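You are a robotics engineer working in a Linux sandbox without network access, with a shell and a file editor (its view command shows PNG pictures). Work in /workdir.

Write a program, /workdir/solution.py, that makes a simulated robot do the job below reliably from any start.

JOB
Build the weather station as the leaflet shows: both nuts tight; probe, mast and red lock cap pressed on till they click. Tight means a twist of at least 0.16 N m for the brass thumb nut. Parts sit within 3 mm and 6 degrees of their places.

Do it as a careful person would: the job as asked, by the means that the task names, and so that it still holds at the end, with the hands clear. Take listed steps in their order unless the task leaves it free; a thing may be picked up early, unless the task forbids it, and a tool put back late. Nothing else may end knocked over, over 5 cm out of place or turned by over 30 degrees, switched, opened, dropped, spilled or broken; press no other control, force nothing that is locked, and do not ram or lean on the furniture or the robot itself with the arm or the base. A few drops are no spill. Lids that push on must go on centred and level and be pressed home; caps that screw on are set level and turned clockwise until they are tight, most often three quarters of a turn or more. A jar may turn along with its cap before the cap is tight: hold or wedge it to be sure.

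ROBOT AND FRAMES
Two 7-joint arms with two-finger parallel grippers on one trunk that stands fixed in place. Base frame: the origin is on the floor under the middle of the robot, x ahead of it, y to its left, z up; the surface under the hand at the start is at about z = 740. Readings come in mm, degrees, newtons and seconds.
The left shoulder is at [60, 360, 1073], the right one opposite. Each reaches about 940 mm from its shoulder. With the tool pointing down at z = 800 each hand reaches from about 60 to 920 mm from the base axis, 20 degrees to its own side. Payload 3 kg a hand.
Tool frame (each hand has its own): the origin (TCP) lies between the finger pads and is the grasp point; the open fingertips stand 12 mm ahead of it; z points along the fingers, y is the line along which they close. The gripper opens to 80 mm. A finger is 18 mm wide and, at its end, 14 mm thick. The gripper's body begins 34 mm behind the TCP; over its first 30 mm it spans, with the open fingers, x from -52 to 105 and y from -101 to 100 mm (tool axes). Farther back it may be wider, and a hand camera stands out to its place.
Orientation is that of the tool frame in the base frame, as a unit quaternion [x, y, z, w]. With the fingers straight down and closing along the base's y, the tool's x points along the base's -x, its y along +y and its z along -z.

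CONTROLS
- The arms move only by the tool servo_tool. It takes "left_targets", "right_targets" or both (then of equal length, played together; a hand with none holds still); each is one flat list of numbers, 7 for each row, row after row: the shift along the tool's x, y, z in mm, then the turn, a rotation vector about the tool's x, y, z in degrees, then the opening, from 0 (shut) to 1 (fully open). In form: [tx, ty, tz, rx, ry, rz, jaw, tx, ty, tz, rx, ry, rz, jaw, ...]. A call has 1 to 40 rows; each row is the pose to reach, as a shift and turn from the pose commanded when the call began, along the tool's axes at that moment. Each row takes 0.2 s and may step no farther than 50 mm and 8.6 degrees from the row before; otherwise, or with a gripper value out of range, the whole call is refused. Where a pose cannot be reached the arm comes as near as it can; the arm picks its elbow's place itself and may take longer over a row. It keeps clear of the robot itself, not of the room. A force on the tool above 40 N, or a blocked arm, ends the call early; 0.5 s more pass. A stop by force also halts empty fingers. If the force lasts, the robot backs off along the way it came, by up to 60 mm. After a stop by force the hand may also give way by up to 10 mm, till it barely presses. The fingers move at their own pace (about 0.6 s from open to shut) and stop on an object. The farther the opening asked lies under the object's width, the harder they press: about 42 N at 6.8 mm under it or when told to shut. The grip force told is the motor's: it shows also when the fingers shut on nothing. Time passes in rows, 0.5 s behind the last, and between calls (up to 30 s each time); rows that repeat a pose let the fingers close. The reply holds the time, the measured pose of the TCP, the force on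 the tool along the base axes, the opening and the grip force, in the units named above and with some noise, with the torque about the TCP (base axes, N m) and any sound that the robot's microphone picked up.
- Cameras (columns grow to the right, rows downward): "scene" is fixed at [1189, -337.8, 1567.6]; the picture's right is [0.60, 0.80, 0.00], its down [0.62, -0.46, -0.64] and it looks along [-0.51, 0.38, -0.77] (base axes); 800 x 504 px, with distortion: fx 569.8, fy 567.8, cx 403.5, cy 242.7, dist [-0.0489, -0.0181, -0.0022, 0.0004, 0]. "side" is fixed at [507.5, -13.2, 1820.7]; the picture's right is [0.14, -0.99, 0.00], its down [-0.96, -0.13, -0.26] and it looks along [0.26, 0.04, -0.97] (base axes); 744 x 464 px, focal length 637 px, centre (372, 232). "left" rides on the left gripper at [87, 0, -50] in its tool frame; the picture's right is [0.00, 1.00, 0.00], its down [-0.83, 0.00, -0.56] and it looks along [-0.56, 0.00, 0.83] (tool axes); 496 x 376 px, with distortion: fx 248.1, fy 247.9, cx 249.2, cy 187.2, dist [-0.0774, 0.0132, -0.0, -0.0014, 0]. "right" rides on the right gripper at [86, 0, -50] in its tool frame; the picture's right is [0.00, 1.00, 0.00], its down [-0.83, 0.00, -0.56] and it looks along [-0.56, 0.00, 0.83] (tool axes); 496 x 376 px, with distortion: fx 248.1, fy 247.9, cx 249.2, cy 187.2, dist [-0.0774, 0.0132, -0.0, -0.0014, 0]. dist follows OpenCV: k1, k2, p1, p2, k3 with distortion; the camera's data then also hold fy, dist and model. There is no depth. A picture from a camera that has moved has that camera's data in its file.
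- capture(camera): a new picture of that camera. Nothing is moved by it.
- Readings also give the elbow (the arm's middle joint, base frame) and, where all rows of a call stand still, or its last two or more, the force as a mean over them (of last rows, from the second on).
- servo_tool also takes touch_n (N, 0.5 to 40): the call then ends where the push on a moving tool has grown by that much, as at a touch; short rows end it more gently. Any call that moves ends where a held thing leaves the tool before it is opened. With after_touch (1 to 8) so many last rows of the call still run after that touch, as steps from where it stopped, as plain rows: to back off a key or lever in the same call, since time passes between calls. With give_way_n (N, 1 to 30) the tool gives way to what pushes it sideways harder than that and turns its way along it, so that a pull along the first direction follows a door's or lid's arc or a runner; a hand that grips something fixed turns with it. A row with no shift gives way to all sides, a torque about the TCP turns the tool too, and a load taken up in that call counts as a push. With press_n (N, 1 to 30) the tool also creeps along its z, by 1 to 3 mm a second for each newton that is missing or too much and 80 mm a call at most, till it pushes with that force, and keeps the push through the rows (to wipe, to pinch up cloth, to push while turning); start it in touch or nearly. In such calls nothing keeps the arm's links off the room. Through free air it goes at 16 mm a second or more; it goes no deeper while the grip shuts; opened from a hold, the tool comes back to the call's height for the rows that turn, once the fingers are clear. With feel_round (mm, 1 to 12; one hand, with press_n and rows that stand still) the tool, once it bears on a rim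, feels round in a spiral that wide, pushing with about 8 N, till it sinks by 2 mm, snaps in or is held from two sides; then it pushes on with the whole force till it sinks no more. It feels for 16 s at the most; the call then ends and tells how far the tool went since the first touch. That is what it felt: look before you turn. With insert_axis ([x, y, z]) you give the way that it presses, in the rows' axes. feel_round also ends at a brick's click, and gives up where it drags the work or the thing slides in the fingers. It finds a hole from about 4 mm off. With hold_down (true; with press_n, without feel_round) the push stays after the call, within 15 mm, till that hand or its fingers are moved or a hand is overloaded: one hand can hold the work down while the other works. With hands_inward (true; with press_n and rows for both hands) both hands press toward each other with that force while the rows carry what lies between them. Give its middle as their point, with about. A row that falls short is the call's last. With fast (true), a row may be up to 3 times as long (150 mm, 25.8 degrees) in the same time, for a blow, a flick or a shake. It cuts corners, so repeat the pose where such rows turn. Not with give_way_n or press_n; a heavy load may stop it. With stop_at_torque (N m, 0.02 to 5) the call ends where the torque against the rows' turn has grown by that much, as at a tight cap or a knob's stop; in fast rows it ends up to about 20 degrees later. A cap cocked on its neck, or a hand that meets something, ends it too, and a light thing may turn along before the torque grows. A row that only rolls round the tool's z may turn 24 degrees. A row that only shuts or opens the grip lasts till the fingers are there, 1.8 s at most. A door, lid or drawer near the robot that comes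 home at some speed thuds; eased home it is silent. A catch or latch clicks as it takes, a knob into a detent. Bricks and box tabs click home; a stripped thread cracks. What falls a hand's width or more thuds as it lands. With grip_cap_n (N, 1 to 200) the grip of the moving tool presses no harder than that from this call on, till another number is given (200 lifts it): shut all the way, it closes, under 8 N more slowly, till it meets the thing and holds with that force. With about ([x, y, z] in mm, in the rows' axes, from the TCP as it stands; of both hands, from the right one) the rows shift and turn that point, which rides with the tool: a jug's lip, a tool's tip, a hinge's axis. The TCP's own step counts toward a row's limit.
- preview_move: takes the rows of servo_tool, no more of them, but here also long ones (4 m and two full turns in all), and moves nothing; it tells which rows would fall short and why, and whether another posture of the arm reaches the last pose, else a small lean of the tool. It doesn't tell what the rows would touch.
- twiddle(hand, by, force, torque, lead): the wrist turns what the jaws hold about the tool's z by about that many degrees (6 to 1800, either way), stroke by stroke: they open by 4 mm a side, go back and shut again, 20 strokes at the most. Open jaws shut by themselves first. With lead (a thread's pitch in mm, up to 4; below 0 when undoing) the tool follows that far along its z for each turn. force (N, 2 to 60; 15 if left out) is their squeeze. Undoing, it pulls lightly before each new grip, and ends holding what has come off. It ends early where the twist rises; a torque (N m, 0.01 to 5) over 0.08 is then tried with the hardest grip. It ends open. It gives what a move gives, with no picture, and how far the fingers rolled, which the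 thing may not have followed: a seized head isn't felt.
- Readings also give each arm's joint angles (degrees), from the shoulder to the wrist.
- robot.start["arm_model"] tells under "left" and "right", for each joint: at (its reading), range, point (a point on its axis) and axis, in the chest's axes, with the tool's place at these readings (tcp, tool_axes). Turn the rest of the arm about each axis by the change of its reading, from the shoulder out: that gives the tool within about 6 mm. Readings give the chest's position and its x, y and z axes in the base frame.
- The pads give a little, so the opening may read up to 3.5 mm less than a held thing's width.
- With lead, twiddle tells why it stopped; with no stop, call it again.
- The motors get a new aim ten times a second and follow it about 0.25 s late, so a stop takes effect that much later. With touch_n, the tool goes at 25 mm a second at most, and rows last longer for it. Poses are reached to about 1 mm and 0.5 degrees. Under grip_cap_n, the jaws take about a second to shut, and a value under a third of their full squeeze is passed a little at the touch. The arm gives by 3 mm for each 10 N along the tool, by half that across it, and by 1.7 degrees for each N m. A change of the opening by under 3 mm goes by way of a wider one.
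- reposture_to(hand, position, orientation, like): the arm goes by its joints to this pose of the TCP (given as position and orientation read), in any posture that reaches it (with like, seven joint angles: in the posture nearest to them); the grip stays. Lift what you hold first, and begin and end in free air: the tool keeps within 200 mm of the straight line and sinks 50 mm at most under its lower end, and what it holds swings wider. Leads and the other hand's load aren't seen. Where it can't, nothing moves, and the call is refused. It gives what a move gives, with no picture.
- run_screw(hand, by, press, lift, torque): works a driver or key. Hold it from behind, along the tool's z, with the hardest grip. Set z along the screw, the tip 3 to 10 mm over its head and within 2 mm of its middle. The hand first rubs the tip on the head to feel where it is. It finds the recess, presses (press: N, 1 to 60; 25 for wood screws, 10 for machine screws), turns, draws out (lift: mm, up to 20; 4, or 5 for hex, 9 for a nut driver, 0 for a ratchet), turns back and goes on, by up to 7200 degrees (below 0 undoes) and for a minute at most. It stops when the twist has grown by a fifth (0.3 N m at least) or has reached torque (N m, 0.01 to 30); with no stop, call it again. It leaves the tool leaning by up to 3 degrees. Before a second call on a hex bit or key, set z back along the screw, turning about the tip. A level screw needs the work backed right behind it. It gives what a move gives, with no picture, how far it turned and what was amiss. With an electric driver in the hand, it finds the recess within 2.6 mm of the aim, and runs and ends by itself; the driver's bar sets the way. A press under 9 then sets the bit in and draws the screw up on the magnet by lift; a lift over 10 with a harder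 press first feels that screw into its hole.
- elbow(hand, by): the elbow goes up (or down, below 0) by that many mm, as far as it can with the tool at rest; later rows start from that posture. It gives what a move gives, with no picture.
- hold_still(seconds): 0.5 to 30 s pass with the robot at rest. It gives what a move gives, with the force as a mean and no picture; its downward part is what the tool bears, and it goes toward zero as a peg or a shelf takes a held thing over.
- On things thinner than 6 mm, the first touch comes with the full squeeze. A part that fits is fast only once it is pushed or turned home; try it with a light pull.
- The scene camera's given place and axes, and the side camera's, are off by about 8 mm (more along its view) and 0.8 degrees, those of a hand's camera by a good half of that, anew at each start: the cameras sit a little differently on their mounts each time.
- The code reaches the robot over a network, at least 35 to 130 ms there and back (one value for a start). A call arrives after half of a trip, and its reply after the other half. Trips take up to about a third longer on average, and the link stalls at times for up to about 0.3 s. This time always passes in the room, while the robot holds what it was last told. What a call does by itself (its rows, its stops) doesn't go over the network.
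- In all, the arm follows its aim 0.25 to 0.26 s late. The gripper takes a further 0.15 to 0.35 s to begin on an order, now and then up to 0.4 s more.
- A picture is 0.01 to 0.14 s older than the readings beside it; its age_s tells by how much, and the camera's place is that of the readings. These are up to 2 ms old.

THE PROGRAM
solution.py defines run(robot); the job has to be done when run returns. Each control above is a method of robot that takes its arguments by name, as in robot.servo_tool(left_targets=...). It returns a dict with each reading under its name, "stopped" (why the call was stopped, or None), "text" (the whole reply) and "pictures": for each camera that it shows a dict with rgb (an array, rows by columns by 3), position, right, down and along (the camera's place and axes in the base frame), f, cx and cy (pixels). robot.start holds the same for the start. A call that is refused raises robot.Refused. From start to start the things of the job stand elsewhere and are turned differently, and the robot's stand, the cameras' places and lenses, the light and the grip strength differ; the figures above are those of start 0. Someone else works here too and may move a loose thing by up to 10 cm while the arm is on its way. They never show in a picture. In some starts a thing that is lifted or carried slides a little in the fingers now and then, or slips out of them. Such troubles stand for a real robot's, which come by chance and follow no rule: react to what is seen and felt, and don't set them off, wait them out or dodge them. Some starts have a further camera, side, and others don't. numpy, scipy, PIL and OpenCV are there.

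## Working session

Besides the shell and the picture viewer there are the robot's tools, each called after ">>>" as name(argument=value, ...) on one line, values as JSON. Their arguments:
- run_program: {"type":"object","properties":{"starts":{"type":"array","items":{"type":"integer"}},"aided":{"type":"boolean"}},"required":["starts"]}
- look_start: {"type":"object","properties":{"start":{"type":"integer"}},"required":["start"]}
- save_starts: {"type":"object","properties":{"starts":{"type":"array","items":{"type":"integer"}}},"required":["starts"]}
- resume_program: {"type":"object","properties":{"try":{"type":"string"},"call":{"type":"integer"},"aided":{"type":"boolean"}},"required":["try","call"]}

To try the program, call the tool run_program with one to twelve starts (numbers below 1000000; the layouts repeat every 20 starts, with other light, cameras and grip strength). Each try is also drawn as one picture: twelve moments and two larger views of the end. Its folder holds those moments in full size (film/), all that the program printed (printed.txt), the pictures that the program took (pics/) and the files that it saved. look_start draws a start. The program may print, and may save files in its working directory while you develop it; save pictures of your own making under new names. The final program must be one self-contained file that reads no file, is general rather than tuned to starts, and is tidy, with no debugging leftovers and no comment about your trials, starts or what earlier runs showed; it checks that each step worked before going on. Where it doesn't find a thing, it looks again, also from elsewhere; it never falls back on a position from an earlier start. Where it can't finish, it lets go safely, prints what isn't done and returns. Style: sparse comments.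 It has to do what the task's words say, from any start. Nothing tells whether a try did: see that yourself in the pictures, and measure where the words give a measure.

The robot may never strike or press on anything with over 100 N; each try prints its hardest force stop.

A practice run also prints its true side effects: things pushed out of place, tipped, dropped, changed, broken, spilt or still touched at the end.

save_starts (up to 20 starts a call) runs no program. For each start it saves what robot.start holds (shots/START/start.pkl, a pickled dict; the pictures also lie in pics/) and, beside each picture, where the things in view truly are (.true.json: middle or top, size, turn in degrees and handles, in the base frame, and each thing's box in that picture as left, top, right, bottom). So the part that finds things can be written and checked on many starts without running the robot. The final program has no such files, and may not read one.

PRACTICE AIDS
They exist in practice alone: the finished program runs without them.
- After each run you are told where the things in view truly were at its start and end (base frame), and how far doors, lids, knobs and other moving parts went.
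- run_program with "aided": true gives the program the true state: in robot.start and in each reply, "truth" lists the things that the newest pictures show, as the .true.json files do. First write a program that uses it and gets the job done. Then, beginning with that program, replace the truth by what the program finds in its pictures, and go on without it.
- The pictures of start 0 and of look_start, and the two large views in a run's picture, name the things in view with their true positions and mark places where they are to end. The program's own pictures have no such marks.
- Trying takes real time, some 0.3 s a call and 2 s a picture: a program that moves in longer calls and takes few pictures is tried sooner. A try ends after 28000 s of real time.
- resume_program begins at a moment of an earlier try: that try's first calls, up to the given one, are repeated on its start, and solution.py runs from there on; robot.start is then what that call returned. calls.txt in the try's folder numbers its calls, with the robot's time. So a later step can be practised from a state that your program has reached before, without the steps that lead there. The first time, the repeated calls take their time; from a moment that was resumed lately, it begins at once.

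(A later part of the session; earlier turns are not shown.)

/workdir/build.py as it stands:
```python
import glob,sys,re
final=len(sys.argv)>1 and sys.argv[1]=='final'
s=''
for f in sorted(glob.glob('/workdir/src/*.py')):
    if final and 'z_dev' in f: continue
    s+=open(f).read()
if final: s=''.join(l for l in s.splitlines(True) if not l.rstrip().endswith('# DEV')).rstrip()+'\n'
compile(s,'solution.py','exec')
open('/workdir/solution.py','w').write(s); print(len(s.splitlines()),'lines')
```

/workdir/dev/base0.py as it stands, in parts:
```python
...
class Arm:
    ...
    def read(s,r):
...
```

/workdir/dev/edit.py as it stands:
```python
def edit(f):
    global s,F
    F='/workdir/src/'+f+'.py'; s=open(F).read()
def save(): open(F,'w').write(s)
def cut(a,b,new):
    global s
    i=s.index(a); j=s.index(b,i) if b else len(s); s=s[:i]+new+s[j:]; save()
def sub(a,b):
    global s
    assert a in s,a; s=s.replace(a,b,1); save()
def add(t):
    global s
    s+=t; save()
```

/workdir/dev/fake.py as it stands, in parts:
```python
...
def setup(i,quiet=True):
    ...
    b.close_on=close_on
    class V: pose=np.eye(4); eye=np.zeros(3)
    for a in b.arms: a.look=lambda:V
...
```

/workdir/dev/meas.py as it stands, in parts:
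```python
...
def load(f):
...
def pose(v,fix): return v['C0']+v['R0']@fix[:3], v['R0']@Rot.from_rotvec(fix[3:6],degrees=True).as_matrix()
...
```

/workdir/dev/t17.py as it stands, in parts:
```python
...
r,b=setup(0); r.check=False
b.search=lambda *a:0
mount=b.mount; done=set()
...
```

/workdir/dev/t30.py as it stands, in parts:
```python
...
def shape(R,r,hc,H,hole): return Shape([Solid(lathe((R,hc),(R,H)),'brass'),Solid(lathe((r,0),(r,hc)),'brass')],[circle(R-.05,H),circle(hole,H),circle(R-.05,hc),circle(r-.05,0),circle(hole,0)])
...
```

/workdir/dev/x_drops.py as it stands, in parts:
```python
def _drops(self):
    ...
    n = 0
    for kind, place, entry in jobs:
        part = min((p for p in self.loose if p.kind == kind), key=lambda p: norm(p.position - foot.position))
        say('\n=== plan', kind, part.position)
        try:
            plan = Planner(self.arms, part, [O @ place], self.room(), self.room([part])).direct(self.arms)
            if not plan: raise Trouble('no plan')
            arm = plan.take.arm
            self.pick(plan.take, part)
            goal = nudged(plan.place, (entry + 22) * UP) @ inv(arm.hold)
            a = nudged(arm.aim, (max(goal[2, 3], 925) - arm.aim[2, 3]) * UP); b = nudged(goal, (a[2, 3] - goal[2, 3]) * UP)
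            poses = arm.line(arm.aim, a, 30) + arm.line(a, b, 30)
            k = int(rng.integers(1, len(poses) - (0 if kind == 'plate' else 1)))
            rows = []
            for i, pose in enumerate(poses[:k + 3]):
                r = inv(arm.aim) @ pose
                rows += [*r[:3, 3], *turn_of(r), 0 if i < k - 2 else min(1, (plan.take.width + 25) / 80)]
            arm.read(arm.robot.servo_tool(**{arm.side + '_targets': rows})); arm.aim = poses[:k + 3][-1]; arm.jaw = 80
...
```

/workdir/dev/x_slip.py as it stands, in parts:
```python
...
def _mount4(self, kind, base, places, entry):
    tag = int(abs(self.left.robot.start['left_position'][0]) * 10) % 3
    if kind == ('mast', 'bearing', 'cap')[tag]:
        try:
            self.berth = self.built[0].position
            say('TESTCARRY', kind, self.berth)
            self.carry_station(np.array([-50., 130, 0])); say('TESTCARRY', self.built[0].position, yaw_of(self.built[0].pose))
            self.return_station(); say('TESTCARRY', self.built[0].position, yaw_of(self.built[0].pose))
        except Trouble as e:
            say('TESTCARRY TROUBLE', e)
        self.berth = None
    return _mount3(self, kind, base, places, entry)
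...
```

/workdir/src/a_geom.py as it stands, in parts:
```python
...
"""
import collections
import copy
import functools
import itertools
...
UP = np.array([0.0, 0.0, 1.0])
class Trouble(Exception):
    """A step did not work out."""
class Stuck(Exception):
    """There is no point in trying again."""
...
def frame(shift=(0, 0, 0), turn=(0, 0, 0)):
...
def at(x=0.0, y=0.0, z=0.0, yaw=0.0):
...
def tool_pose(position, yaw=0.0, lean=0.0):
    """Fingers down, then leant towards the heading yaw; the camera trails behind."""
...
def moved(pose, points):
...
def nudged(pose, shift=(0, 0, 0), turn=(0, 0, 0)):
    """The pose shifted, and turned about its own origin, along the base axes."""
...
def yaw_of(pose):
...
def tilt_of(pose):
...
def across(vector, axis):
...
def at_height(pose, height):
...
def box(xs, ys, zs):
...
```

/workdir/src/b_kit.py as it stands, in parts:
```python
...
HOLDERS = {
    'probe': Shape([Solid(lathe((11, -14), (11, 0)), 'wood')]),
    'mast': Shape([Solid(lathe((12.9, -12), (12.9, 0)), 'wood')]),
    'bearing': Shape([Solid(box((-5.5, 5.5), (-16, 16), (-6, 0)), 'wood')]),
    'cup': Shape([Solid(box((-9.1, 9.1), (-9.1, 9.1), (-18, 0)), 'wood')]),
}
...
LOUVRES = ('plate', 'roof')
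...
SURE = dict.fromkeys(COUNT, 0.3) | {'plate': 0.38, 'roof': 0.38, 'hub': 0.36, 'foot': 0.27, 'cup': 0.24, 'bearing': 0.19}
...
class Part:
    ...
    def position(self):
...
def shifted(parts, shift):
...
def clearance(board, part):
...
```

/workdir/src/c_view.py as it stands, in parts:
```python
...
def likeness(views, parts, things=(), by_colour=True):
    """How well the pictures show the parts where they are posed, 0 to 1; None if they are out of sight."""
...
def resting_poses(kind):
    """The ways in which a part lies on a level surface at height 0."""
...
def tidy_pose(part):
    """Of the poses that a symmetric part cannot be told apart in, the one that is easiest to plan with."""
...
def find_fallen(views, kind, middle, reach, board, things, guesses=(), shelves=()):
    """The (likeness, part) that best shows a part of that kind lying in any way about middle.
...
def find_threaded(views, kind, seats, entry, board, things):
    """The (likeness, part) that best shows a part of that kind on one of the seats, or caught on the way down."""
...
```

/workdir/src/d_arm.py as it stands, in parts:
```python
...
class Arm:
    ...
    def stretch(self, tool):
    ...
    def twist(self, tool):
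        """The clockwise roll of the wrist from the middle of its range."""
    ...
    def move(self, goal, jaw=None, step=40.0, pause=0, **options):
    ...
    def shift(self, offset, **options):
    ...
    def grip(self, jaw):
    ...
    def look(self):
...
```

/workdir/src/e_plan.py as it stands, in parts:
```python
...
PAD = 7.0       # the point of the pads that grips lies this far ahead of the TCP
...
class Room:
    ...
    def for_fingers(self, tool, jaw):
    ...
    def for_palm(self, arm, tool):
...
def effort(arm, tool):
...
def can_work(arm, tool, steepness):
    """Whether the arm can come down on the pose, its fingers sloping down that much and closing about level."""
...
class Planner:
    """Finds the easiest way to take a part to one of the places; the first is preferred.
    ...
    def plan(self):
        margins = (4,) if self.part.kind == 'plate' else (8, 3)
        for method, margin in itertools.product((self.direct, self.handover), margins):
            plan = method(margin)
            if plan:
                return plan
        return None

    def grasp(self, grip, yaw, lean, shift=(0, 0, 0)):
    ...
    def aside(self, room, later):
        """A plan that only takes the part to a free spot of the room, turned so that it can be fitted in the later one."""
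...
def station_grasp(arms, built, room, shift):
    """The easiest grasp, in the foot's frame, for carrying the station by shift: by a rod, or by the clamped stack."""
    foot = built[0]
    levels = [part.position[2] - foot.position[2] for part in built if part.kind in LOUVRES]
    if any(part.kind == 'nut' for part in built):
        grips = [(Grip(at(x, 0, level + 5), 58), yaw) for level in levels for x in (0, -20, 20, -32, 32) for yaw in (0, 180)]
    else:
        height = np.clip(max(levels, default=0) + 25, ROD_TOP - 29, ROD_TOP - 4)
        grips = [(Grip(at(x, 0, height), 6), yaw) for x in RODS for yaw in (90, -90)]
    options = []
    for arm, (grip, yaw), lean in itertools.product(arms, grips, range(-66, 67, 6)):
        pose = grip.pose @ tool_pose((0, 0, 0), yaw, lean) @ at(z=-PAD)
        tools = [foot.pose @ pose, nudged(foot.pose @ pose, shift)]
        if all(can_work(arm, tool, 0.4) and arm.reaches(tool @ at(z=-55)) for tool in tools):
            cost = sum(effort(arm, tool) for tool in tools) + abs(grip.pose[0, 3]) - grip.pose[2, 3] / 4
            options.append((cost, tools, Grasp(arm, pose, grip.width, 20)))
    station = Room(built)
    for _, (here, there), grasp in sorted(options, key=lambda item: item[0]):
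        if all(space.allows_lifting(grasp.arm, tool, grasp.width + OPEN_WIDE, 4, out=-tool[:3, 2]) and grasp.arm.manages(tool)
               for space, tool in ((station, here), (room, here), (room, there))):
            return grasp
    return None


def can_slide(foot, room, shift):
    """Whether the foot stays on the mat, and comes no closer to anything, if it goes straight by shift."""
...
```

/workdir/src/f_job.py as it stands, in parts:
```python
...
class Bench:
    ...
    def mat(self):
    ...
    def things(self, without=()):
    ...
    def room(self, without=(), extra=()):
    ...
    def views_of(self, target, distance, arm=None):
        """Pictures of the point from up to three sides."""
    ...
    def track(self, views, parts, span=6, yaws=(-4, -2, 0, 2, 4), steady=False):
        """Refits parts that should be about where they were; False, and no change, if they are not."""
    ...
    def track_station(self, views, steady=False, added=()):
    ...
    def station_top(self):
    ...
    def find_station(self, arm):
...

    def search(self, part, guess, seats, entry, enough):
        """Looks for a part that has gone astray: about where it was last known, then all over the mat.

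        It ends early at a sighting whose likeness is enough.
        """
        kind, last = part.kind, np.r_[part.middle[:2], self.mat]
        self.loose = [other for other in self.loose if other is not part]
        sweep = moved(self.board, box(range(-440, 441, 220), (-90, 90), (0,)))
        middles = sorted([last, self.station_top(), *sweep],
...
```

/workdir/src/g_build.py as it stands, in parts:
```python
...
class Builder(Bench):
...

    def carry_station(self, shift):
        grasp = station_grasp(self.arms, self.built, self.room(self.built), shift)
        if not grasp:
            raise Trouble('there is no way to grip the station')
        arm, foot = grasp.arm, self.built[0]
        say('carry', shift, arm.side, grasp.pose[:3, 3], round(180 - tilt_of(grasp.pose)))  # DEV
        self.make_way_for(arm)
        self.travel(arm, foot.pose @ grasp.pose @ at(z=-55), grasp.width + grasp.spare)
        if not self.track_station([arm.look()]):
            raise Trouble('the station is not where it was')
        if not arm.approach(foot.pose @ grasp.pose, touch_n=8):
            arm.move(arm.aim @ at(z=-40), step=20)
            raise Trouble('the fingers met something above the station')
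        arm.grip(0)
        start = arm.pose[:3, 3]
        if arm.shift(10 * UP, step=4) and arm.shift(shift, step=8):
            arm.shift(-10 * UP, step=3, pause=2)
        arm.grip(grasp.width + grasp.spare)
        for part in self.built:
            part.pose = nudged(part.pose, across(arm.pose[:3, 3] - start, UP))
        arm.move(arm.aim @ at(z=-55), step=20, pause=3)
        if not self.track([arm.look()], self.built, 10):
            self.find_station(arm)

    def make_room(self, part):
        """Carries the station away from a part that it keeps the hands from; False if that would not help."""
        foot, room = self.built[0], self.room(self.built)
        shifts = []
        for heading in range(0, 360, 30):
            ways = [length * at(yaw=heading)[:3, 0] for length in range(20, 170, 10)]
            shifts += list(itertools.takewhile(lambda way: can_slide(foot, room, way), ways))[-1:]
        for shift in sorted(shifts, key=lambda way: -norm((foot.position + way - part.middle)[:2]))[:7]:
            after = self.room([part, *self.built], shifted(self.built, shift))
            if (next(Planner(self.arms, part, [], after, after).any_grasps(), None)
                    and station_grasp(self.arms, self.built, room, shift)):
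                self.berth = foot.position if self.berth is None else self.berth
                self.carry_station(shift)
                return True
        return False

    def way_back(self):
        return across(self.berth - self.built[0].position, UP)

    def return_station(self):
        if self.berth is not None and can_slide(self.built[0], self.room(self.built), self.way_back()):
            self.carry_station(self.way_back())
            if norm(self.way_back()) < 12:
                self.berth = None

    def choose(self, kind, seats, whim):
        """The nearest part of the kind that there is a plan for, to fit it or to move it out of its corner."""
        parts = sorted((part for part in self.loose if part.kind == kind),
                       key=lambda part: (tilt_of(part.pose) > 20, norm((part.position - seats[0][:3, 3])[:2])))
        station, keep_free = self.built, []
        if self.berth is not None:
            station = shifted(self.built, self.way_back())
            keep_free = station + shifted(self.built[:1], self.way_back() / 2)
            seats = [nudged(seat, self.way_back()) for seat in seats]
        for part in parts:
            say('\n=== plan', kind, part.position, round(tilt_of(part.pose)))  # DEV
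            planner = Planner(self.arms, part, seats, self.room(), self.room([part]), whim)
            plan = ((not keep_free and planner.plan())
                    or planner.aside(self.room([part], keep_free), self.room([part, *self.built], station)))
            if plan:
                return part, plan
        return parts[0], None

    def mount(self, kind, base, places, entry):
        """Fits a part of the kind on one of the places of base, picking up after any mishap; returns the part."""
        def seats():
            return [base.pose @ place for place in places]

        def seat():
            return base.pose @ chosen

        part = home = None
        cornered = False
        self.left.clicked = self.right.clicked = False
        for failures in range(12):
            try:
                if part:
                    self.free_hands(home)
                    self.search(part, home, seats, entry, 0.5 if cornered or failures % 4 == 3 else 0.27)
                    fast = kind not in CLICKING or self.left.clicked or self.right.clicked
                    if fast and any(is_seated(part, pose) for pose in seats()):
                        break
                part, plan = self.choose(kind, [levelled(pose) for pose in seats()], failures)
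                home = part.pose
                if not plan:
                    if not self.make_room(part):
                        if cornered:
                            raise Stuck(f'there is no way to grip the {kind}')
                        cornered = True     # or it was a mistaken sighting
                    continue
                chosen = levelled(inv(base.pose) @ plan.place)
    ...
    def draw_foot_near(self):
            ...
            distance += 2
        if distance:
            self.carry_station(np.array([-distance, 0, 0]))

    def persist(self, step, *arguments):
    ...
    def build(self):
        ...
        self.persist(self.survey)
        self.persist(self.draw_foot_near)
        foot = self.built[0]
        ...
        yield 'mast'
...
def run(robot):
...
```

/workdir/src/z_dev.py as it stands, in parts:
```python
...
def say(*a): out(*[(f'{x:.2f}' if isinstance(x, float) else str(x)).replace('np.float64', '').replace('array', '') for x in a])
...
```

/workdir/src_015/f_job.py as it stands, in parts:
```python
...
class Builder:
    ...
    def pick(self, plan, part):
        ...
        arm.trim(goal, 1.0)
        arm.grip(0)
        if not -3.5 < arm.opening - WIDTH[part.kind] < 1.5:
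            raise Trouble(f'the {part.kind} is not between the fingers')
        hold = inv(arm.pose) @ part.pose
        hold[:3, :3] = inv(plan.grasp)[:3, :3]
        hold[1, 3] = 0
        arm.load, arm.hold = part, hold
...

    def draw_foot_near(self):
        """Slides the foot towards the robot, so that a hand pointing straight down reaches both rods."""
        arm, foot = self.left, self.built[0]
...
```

```bash
cd /workdir; grep -n "^DROP\|^TROUBLE\|^close\|^=== plan\|^direct\|^aside\|^handover\|^DONE\|^SKIP" runs/027_start6/log.txt | head -24 | cut -c1-150; grep -n " pic " runs/027_start6/log.txt | sed -n 12,30p; cat dev/h.py; grep -l "is not where it was" runs/*/printed.txt
```

```text
75:=== plan probe [840.95 -73.57 762.95] 0
76:direct right lean 36 lift 0.00 yaw 75 90 release 0 cost 34.22
85:DROP probe [800.   -13.36 892.29]
87:TROUBLE the probe slipped out of the fingers
128:close probe 0.43 [846.82  11.59 756.61] [-0.55  0.83  0.  ]
130:=== plan probe [855.67  -1.73 756.61] 90
146:close probe 0.41 [846.69  11.61 756.61] [-0.56  0.83  0.  ]
185:close probe 0.41 [846.56  11.53 756.61] [-0.56  0.83  0.  ]
200:close probe 0.40 [846.28  11.64 756.61] [-0.54  0.84  0.  ]
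222:close probe 0.38 [846.83  11.83 756.61] [-0.56  0.83  0.  ]
241:close probe 0.40 [846.67  11.75 756.61] [-0.56  0.83  0.  ]
267:close probe 0.33 [846.45  11.51 756.61] [-0.56  0.83  0.  ]
289:close probe 0.40 [846.62  11.71 756.61] [-0.53  0.85  0.  ]
309:close probe 0.36 [846.7   11.66 756.61] [-0.55  0.83  0.  ]
352:=== plan probe [855.44  -1.78 756.61] 90
353:SKIP there is no way to grip the probe
356:DONE probe
358:=== plan plate [759.23 227.21 748.95] 0
359:direct left lean 0 lift 0.00 yaw 180 0 release 54 cost 7.88
387:DONE plate
389:=== plan plate [669.21 228.23 748.95] 0
390:direct left lean 0 lift 0.00 yaw 180 0 release 36 cost 7.87
400:TROUBLE the plate slipped out of the fingers
462:close plate 0.61 [644.6   51.32 767.45] [-0.26  0.    0.96]
72:  pic 12 left drift 0.38
79:  pic 13 right drift 1.02
91:  pic 14 left drift 0.57
93:  pic 15 left drift 0.20
95:  pic 16 left drift 0.20
122:  pic 17 left drift 0.17
132:  pic 18 left drift 0.25
140:  pic 19 left drift 0.24
148:  pic 20 left drift 0.65
150:  pic 21 left drift 0.35
152:  pic 22 left drift 0.97
179:  pic 23 left drift 0.28
187:  pic 24 left drift 0.27
194:  pic 25 left drift 0.35
203:  pic 26 right drift 0.55
205:  pic 27 right drift 0.87
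218:  pic 28 left drift 0.39
224:  pic 29 left drift 0.58
226:  pic 30 left drift 0.48
import os; os.environ["OMP_NUM_THREADS"]=os.environ["OPENBLAS_NUM_THREADS"]="1"
import sys,json,glob,pickle,os,time
import numpy as np,cv2
np.set_printoptions(precision=2,suppress=True,linewidth=200)
for _f in sorted(glob.glob('/workdir/src/*.py')): exec(compile(open(_f).read(),_f,'exec'))
def loadpic(f):
    d=json.load(open(f[:-4]+'.json')); d['rgb']=cv2.imread(f)[...,::-1].copy(); return d
def start(i): return pickle.load(open(f'/workdir/shots/{i%20}/start.pkl','rb'))
def truth(i):
    out=[]
    for f in sorted(glob.glob(f'/workdir/shots/{i%20}/pics/*.true.json')):
        for t in json.load(open(f))['things']:
            if not any(t['name']==o['name'] and t['centre']==o['centre'] for o in out): out.append(t)
    return out
KIND={'station foot':('foot',69.5),'louvre plate':('plate',8),'shield roof':('roof',6),'rotor bearing':('bearing',3),'rotor hub':('hub',6),'wind cup':('cup',6),'humidity probe':('probe',16),'brass thumb nut':('nut',6),'rotor mast':('mast',30),'lock cap':('cap',12)}
def true_parts(i):
    out=[]
    for t in truth(i):
        if t['name'] not in KIND: continue
        k,h=KIND[t['name']]; T=at(*t['centre'],t['yaw'])@at(0,0,-h)
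        if k=='foot': T[2,3]=749
        if k=='cup': T=T@at(-29,-3,0)@frame(turn=(0,2,0))
        out.append(Part(k,T))
    return out
def cams(i):
    s=start(i); out={}
    for h in ('left','right'):
        T=frame(s[h+'_position']); T[:3,:3]=Rotation.from_quat(s[h+'_orientation']).as_matrix()
        out[h]=Camera(inv(T)@camera_pose(s['pictures'][h]))
    return out
def views(run,cam,opening=80):
    out={}
    for f in sorted(glob.glob(f'/workdir/runs/{run}/pics/*.png')):
        n=os.path.basename(f)[:-4]; h=n.split('_')[1]
        if h in cam:
            p=loadpic(f); v=View(p,cam[h],camera_pose(p)@inv(cam[h].mount),opening); v.raw=p['rgb']; v.hand=h; v.name=n; out[n]=v
    return out
def draw(v,parts,things=(),sc=4,pad=12,full=False,gamma=0.6,extra=None):
    P=[v.outline(p,things)[0] for p in parts]+([extra] if extra is not None else [])
    uv=v.project(np.vstack(P))
    if full or len(uv)==0: lo,hi=np.zeros(2,int),v.size
    else: lo=np.maximum(uv.min(0)-pad,0).astype(int); hi=np.minimum(uv.max(0)+pad,v.size).astype(int)
    im=cv2.resize(v.raw[lo[1]:hi[1],lo[0]:hi[0],::-1],None,fx=sc,fy=sc,interpolation=cv2.INTER_CUBIC)
    im=(255*(im/255.)**gamma).astype(np.uint8)
    for p in (uv-lo+.5)*sc-.5: cv2.circle(im,tuple(np.round(p*16).astype(int).tolist()),int(10+2*sc),(0,255,0),-1,cv2.LINE_AA,4)
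    return im
def sheet(ims,out='/tmp/a.png',W=1600):
    x=y=h=0; pos=[]
    for i in ims:
        if x+i.shape[1]>W: x=0;y+=h+2;h=0
        pos.append((x,y)); x+=i.shape[1]+2; h=max(h,i.shape[0])
    o=np.zeros((y+h,max(p[0]+i.shape[1] for p,i in zip(pos,ims)),3),np.uint8)
    for (x,y),i in zip(pos,ims): o[y:y+i.shape[0],x:x+i.shape[1]]=i
    cv2.imwrite(out,o)
def cal0():
    X=pickle.load(open('/workdir/dev/X.pkl','rb')); c=cams(0)
    for h in c: c[h].correct(np.array([X[h+str(i)] for i in range(6)]+[0.5,0.5,0]))
    return c
KIT=[('foot',0,0)]+[('plate',-175,y) for y in (-120,-30,60)]+[('plate',-340,y) for y in (-120,-30)]+[('roof',-340,60),('nut',-35,-120),('nut',35,-120),('probe',125,55),('mast',190,55),('bearing',125,-25),('hub',200,-30),('cap',150,-120)]+[('cup',300,y) for y in (-115,-30,55)]
def kit_parts(i):
    T=[p for p in true_parts(i) if p.kind!='cup']; F=[p for p in T if p.kind=='foot'][0].pose
    A=np.array([min(([x,y,0] for k,x,y in KIT if k==p.kind),key=lambda q:norm(moved(F,np.array(q,float))[:2]-p.position[:2])) for p in T],float); B=np.array([p.position for p in T])
    x=least_squares(lambda x:(moved(at(x[0],x[1],0,x[2]),A)-B)[:,:2].ravel(),[*F[:2,3],yaw_of(F)]).x
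    return [Part(k,at(x[0],x[1],749,x[2])@at(a,b,HOLDER_HEIGHT.get(k,0))@frame(turn=(0,2*(k=='cup'),0))) for k,a,b in KIT]
def state(run,n):
    s=pickle.load(open(f'/workdir/runs/{run}/state{n:03d}.pkl','rb'))
    fs=[f for f in sorted(glob.glob(f'/workdir/runs/{run}/pics/*.png'),key=lambda f:int(os.path.basename(f).split('_')[0])) if int(os.path.basename(f).split('_')[0])>0 and 'scene' not in f and 'side' not in f]
    p=loadpic(fs[n-1]); c=Camera(s['mount']); c.correct(s['fix']); c.grey=s['grey']
    v=View(p,c,s['given']@inv(s['mount']),s['opening']); v.raw=p['rgb']; v.file=fs[n-1]
    s['built']=[Part(*x) for x in s['built']]; s['loose']=[Part(*x) for x in s['loose']]; s['holders']=[Part('holder',T,HOLDERS[k]) for k,T in s['holders']]
    s['held']=[Part(s['load'][0],v.tool@s['load'][1])] if s['load'] else []
    return v,s
runs/014_start1/printed.txt
runs/014_start5/printed.txt
runs/019_start0/printed.txt
runs/021_start1/printed.txt
runs/023_start18/printed.txt
runs/024_start4/printed.txt
runs/025_start11/printed.txt
runs/025_start4/printed.txt
runs/025_start9/printed.txt
runs/027_start6/printed.txt
```

```bash
cd /workdir/dev; cat >> fake.py <<'E'
def bench(run,n):
    s=pickle.load(open(f'/workdir/runs/{run}/state{n:03d}.pkl','rb')); r,b=setup(int(run.split('start')[1]))
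    b.built=[Part(*x) for x in s['built']]; b.loose=[Part(*x) for x in s['loose']]; b.holders=[Part('holder',T,HOLDERS[k]) for k,T in s['holders']]; b.board=s['board']; b.back=s['back']
    return r,b
E
cat > t50.py <<'E'
from fake import *
r,b=bench('027_start6',18)
print(b.back,b.built[0].position,yaw_of(b.built[0].pose),b.board[:3,3],[p.kind for p in b.loose])
p=Part('probe',at(855.6,-1.7,749,123.5)@resting_poses('probe')[0]); print(p.pose[:3,2],p.middle)
p.pose=tidy_pose(p); b.loose.append(p)
P=Planner(b.arms,p,[],b.room(),b.room([p]))
res=[]
for (i,c),yaw,lean,bank in itertools.product(enumerate(moved(p.pose,p.shape.middles[:2])),range(0,360,10),range(-54,55,6),(0,-12,12,-24,24)):
    tool=tool_pose(c,yaw,lean)@frame(turn=(bank,0,0))@at(z=-PAD); lw=abs(tool[:3,1]@p.pose[:3,2])
    tool=nudged(tool,3*UP)
    for arm in b.arms:
        if lw<0.8 and can_work(arm,tool,0.55):
            res.append((round(min(P.after.for_palm(arm,nudged(tool,u*UP)) for u in (0,28,50,80,115)),1),round(P.after.for_fingers(tool,23),1),arm.side,i,yaw,lean,bank,round(lw,2),round(arm.stretch(tool)),round(arm.twist(tool))))
for x in sorted(res)[::-1][:25]: print(*x)
E
python3 t50.py
```

```text
940.3271305359928 [758.97  58.96 748.95] -91.9062252065276 [751.98  52.22 748.95] ['roof', 'plate', 'plate', 'plate', 'cap', 'plate', 'plate', 'hub', 'nut', 'nut', 'bearing', 'mast', 'cup', 'cup', 'cup']
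[-0.55  0.83  0.  ] [846.77  11.64 756.66]
4.1 -6.3 right 1 160 -18 24 0.64 711 -101
1.3 -6.3 right 1 170 -18 24 0.75 714 -116
1.3 -6.6 right 1 170 -24 24 0.78 706 -115
1.1 -5.8 right 1 150 -12 24 0.48 716 -88
0.7 -1.1 left 0 180 -12 -12 0.79 717 118
0.1 -1.8 left 0 170 -18 -12 0.67 706 131
-0.8 -1.1 left 0 0 12 12 0.79 717 -62
-0.9 -1.8 left 0 180 -18 -12 0.78 703 118
-1.5 3.2 left 0 150 -18 0 0.45 711 144
-1.8 -6.6 right 1 160 -24 24 0.68 704 -98
-2.0 -1.8 left 0 0 18 12 0.78 703 -62
-2.0 -6.3 right 0 170 -18 24 0.75 710 -114
-2.4 -6.7 right 1 280 -30 -24 0.55 712 131
-2.4 -6.7 right 0 290 -30 -24 0.41 717 121
-2.5 -1.8 left 0 160 -18 -12 0.53 711 143
-2.5 -5.8 right 0 160 -12 24 0.61 716 -100
-3.1 -6.6 left 1 250 24 -24 0.64 716 57
-3.7 -6.3 right 0 350 18 -24 0.75 710 66
-3.9 -2.3 left 1 170 -24 -12 0.65 712 130
-4.0 -6.6 right 1 350 24 -24 0.78 706 65
-4.0 -6.7 right 1 280 -36 -24 0.58 712 126
-4.3 3.2 left 0 330 18 0 0.45 711 -36
-4.3 -2.8 right 0 270 -48 -12 0.67 717 127
-4.4 -6.3 left 1 190 -18 -24 0.79 709 117
-4.8 -2.8 right 1 260 -48 -12 0.79 709 134
```

```bash
cd /workdir; cat > /tmp/e1.py <<'E'
exec(open('/workdir/dev/edit.py').read())
edit('a_geom')
sub("import collections\nimport copy","import collections\nimport contextlib\nimport copy")
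edit('e_plan')
sub("for x in (0, -20, 20, -32, 32) for yaw","for x in (0, -10, 10, -20, 20) for yaw")
sub("""            cost = sum(effort(arm, tool) for tool in tools) + abs(grip.pose[0, 3]) - grip.pose[2, 3] / 4
""","""            x, _, z = grip.pose[:3, 3]
            trips = yaw % 180 == 0 and x * shift @ foot.pose[:3, 0] < 0     # the end that hangs low would go first
            cost = sum(effort(arm, tool) for tool in tools) + 3 * abs(x) - z / 4 + 100 * trips
""")
edit('g_build')
cut("""        arm.grip(0)
        start = arm.pose[:3, 3]""","""        arm.grip(grasp.width + grasp.spare)
        for part""","""        arm.grip(0)
        start, height = arm.pose[:3, 3], arm.aim[2, 3]
        if abs(arm.opening - grasp.width) < 3 and arm.shift(10 * UP, step=4, pause=3):
            arm.shift(shift, step=5, touch_n=8)
        arm.move(at_height(arm.aim, height), step=3, pause=2)
""")
sub("""    def choose(self, kind, seats, whim):
        \"\"\"The nearest part of the kind that there is a plan for, to fit it or to move it out of its corner.\"\"\"
""","""    def choose(self, kind, seats, whim, balked):
        \"\"\"The nearest part of the kind that there is a plan for, to fit it or to move it out of its corner.

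        Where the fingers were balked, moving a fallen part comes first.
        \"\"\"
""")
cut("""            plan = ((not keep_free""","""            if plan:
                return part, plan""","""            aside = functools.partial(planner.aside, self.room([part], keep_free), self.room([part, *self.built], station))
            if keep_free:
                plan = aside()
            elif balked and clearance(self.board, part) < 3 and (kind not in HOLDERS or tilt_of(part.pose) > 20):
                plan = aside() or planner.plan()
            else:
                plan = planner.plan() or aside()
""")
sub("""        cornered = False
""","""        cornered, misses = False, 0
""")
sub("for pose in seats()], failures)","for pose in seats()], failures, misses % 3 == 2)")
sub("""                self.pick(plan.take, part)
""","""                misses += 1
                self.pick(plan.take, part)
                misses = 0
""")
edit('f_job')
cut("    def search(self",None,'''    def missed(self, views, middle):
        """Refits the loose parts about middle; returns those that are plainly not there any more."""
        near = [part for part in self.loose if views and norm((part.position - middle)[:2]) < 140]
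        scores = [(likeness(views, [part], self.things()), part) for part in near
                  if not self.track(views, [part], 12, range(-15, 16, 3), steady=True)]
        return [part for score, part in scores if score is not None and score < SURE[part.kind] / 2]

    def sighting(self, views, kind, middle, reach, gone, guess, shelves=()):
        """The best (likeness, part) about middle, whether the parts that seem gone are so or only covered."""
        return max((find_fallen(views, kind, middle[:2], reach, self.board, self.things(without), [guess], shelves)
                    for without in ([], gone)[:1 + bool(gone)]), key=lambda item: item[0])

    def search(self, part, guess, enough, seats=list, entry=0):
        """Looks for a part that has gone astray: about where it was last known, then all over the mat.

        It ends early at a sighting whose likeness is enough. Returns the other parts that were missed there.
        """
        kind, last = part.kind, np.r_[part.middle[:2], self.mat]
        self.loose = [other for other in self.loose if other is not part]
        sweep = moved(self.board, box(range(-440, 441, 220), (-90, 90), (0,)))
        middles = sorted([last, self.station_top(), *sweep],
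                         key=lambda point: norm((point - last)[:2]) - 90 * (point[2] > self.mat + 1))
        best = 0.22, None, []
        for middle in middles:
            on_station = middle[2] > self.mat + 1
            views = self.views_of(middle, 180 if on_station else 220)
            seated = [Part(kind, seat) for seat in seats()[:1]]
            if not self.track_station(views) and on_station and not self.track_station(views, added=seated):
                with contextlib.suppress(Trouble):      # the part may be hiding it
                    self.find_station(self.left)
            gone = self.missed(views, middle)
            shelves = [np.r_[middle[:2], top.position[2] + 13] for top in self.built
                       if on_station and (top is self.built[-1] or top.kind in ('foot', 'roof', 'hub'))]
            score, found = self.sighting(views, kind, middle, 150, gone, guess, shelves)
            say('search', kind, middle, round(score, 2), found and found.middle, 'gone', [p.kind for p in gone])  # DEV
            if on_station and seated:
                threaded = find_threaded(views, kind, seats(), entry, self.board, self.things())
                say('threaded', round(threaded[0], 2), threaded[1].position, tilt_of(threaded[1].pose))  # DEV
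                if threaded[0] > max(score, SURE[kind] + 0.05):
                    best = *threaded, gone
                    break
            if score > 0.17:
                self.loose.append(found)
                try:
                    views += self.views_of(found.middle, 150)
                finally:
                    self.loose.pop()
                score, found = self.sighting(views, kind, found.middle, 24, gone, found.pose)
                say('close', kind, round(score, 2), found and found.middle, found and found.pose[:3, 2])  # DEV
                best = max(best, (score, found, gone), key=lambda item: item[0])
                if score > enough:
                    break
        self.loose.append(part)
        if not best[1]:
            raise Stuck(f'a {kind} is lost')
        part.pose = best[1].pose
        return best[2]

    def retrieve(self, part, *clues):
        """Finds the part, and whatever else it has knocked away."""
        for other in self.search(part, *clues):
            if part.kind not in LOUVRES and other in self.missed(self.views_of(other.middle, 170), other.middle):
                with contextlib.suppress(Stuck):
                    self.search(other, other.pose, 0.27)
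''')
edit('g_build')
sub("self.search(part, home, seats, entry, 0.5 if cornered or failures % 4 == 3 else 0.27)","self.retrieve(part, home, 0.5 if cornered or failures % 4 == 3 else 0.27, seats, entry)")
E
python3 /tmp/e1.py; python3 build.py; sed -i 's/b.search=lambda/b.retrieve=lambda/' dev/t17.py; cd dev; time python3 t9.py 0
```

```text
2280 lines
   nut ['direct right lean 6 lift 0 yaw 135 120 release 0 cost 10'] sim 134 worst 19.4 unreach 321 eases 0 strain (np.float64(0.45), 'right', [39.0, 24.0, -25.0, 96.0, 13.0, 59.0, -7.0])
0 sim 571 calls 310 cpu 19 drawn [0. 0. 0.]
real	0m19.485s
user	0m19.321s
sys	0m0.075s
```

```bash
cd /workdir; cat > /tmp/e2.py <<'E'
exec(open('/workdir/dev/edit.py').read())
edit('f_job')
sub("def search(self, part, guess, enough, seats=list, entry=0):","def search(self, part, guess, enough, seats, entry):")
sub("Returns the other parts that were missed there.","Returns the pose, and the parts missed there.")
sub("""        self.loose = [other for other in self.loose if other is not part]
""","")
cut("""        self.loose.append(part)
        if not best[1]:""",None,'''        if not best[1]:
            raise Stuck(f'a {kind} is lost')
        return best[1].pose, best[2]

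    def retrieve(self, part, guess, enough, seats=list, entry=0):
        """Finds the part anew and, if it was on its way to seats(), whatever it has knocked away."""
        self.loose.remove(part)
        try:
            part.pose, gone = self.search(part, guess, enough, seats, entry)
        finally:
            self.loose.append(part)
        for other in gone:
            if seats() and other in self.missed(self.views_of(other.middle, 170), other.middle):
                with contextlib.suppress(Stuck):
                    self.retrieve(other, other.pose, enough)
''')
edit('g_build')
sub("""    def carry_station(self, shift):
        grasp = station_grasp(self.arms, self.built, self.room(self.built), shift)
        if not grasp:
            raise Trouble('there is no way to grip the station')
        arm, foot = grasp.arm, self.built[0]
""","""    def way_to(self, place):
        return across(place - self.built[0].position, UP)

    def carry_station(self, place):
        foot, shift = self.built[0], self.way_to(place)
        if norm(shift) < 3:
            return
        grasp = station_grasp(self.arms, self.built, self.room(self.built), shift)
        if not grasp:
            raise Trouble('there is no way to grip the station')
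        arm = grasp.arm
""")
sub("""        if not self.track([arm.look()], self.built, 10):
            self.find_station(arm)
""","""        if not self.track([arm.look()], self.built, 10):
            self.find_station(arm)
        if norm(self.way_to(place)) > 12:
            raise Trouble('the station did not come all the way')
""")
sub("""                self.carry_station(shift)
""","""                self.carry_station(foot.position + shift)
""")
cut("    def way_back(self):","    def choose(","""    def return_station(self):
        if self.berth is not None and can_slide(self.built[0], self.room(self.built), self.way_to(self.berth)):
            self.carry_station(self.berth)
            self.berth = None

""")
sub("""            station = shifted(self.built, self.way_back())
            keep_free = station + shifted(self.built[:1], self.way_back() / 2)
            seats = [nudged(seat, self.way_back()) for seat in seats]
""","""            way_back = self.way_to(self.berth)
            station = shifted(self.built, way_back)
            keep_free = station + shifted(self.built[:1], way_back / 2)
            seats = [nudged(seat, way_back) for seat in seats]
""")
sub('''    def draw_foot_near(self):
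        """Carries the foot towards the robot, so that a hand pointing straight down reaches both rods."""''','''    def handy_place(self):
        """A place for the foot, nearer to the robot, where a hand pointing straight down reaches both rods."""''')
sub("""        if distance:
            self.carry_station(np.array([-distance, 0, 0]))
""","""        return foot.position - (distance, 0, 0)
""")
sub("self.persist(self.draw_foot_near)","self.persist(self.carry_station, self.handy_place())")
E
python3 /tmp/e2.py; python3 build.py; cd dev; python3 - <<'E'
s=open('fake.py').read()
s=s.replace("    class V:","""    cs=b.carry_station
    def carry(p):
        r.width=dict.fromkeys(r.width,58 if any(q.kind=='nut' for q in b.built) else 6); cs(p)
    b.carry_station=carry
    class V:""")
open('fake.py','w').write(s)
s=open('x_slip.py').read()
s=s.replace("self.carry_station(np.array([-50., 130, 0]))","self.carry_station(self.berth + [-50., 130, 0])")
open('x_slip.py','w').write(s)
E
time python3 t9.py 0; (python3 t17.py probe,mast 14 1 > /tmp/t17a.txt 2>&1 &) ; (python3 t17.py nut,cup,cap 14 1 > /tmp/t17b.txt 2>&1 &) ; sleep 1
```

```text
2286 lines
0 sim 566 calls 311 cpu 21 drawn [-32.  -0.   0.]
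real	0m21.598s
user	0m21.300s
sys	0m0.083s
```

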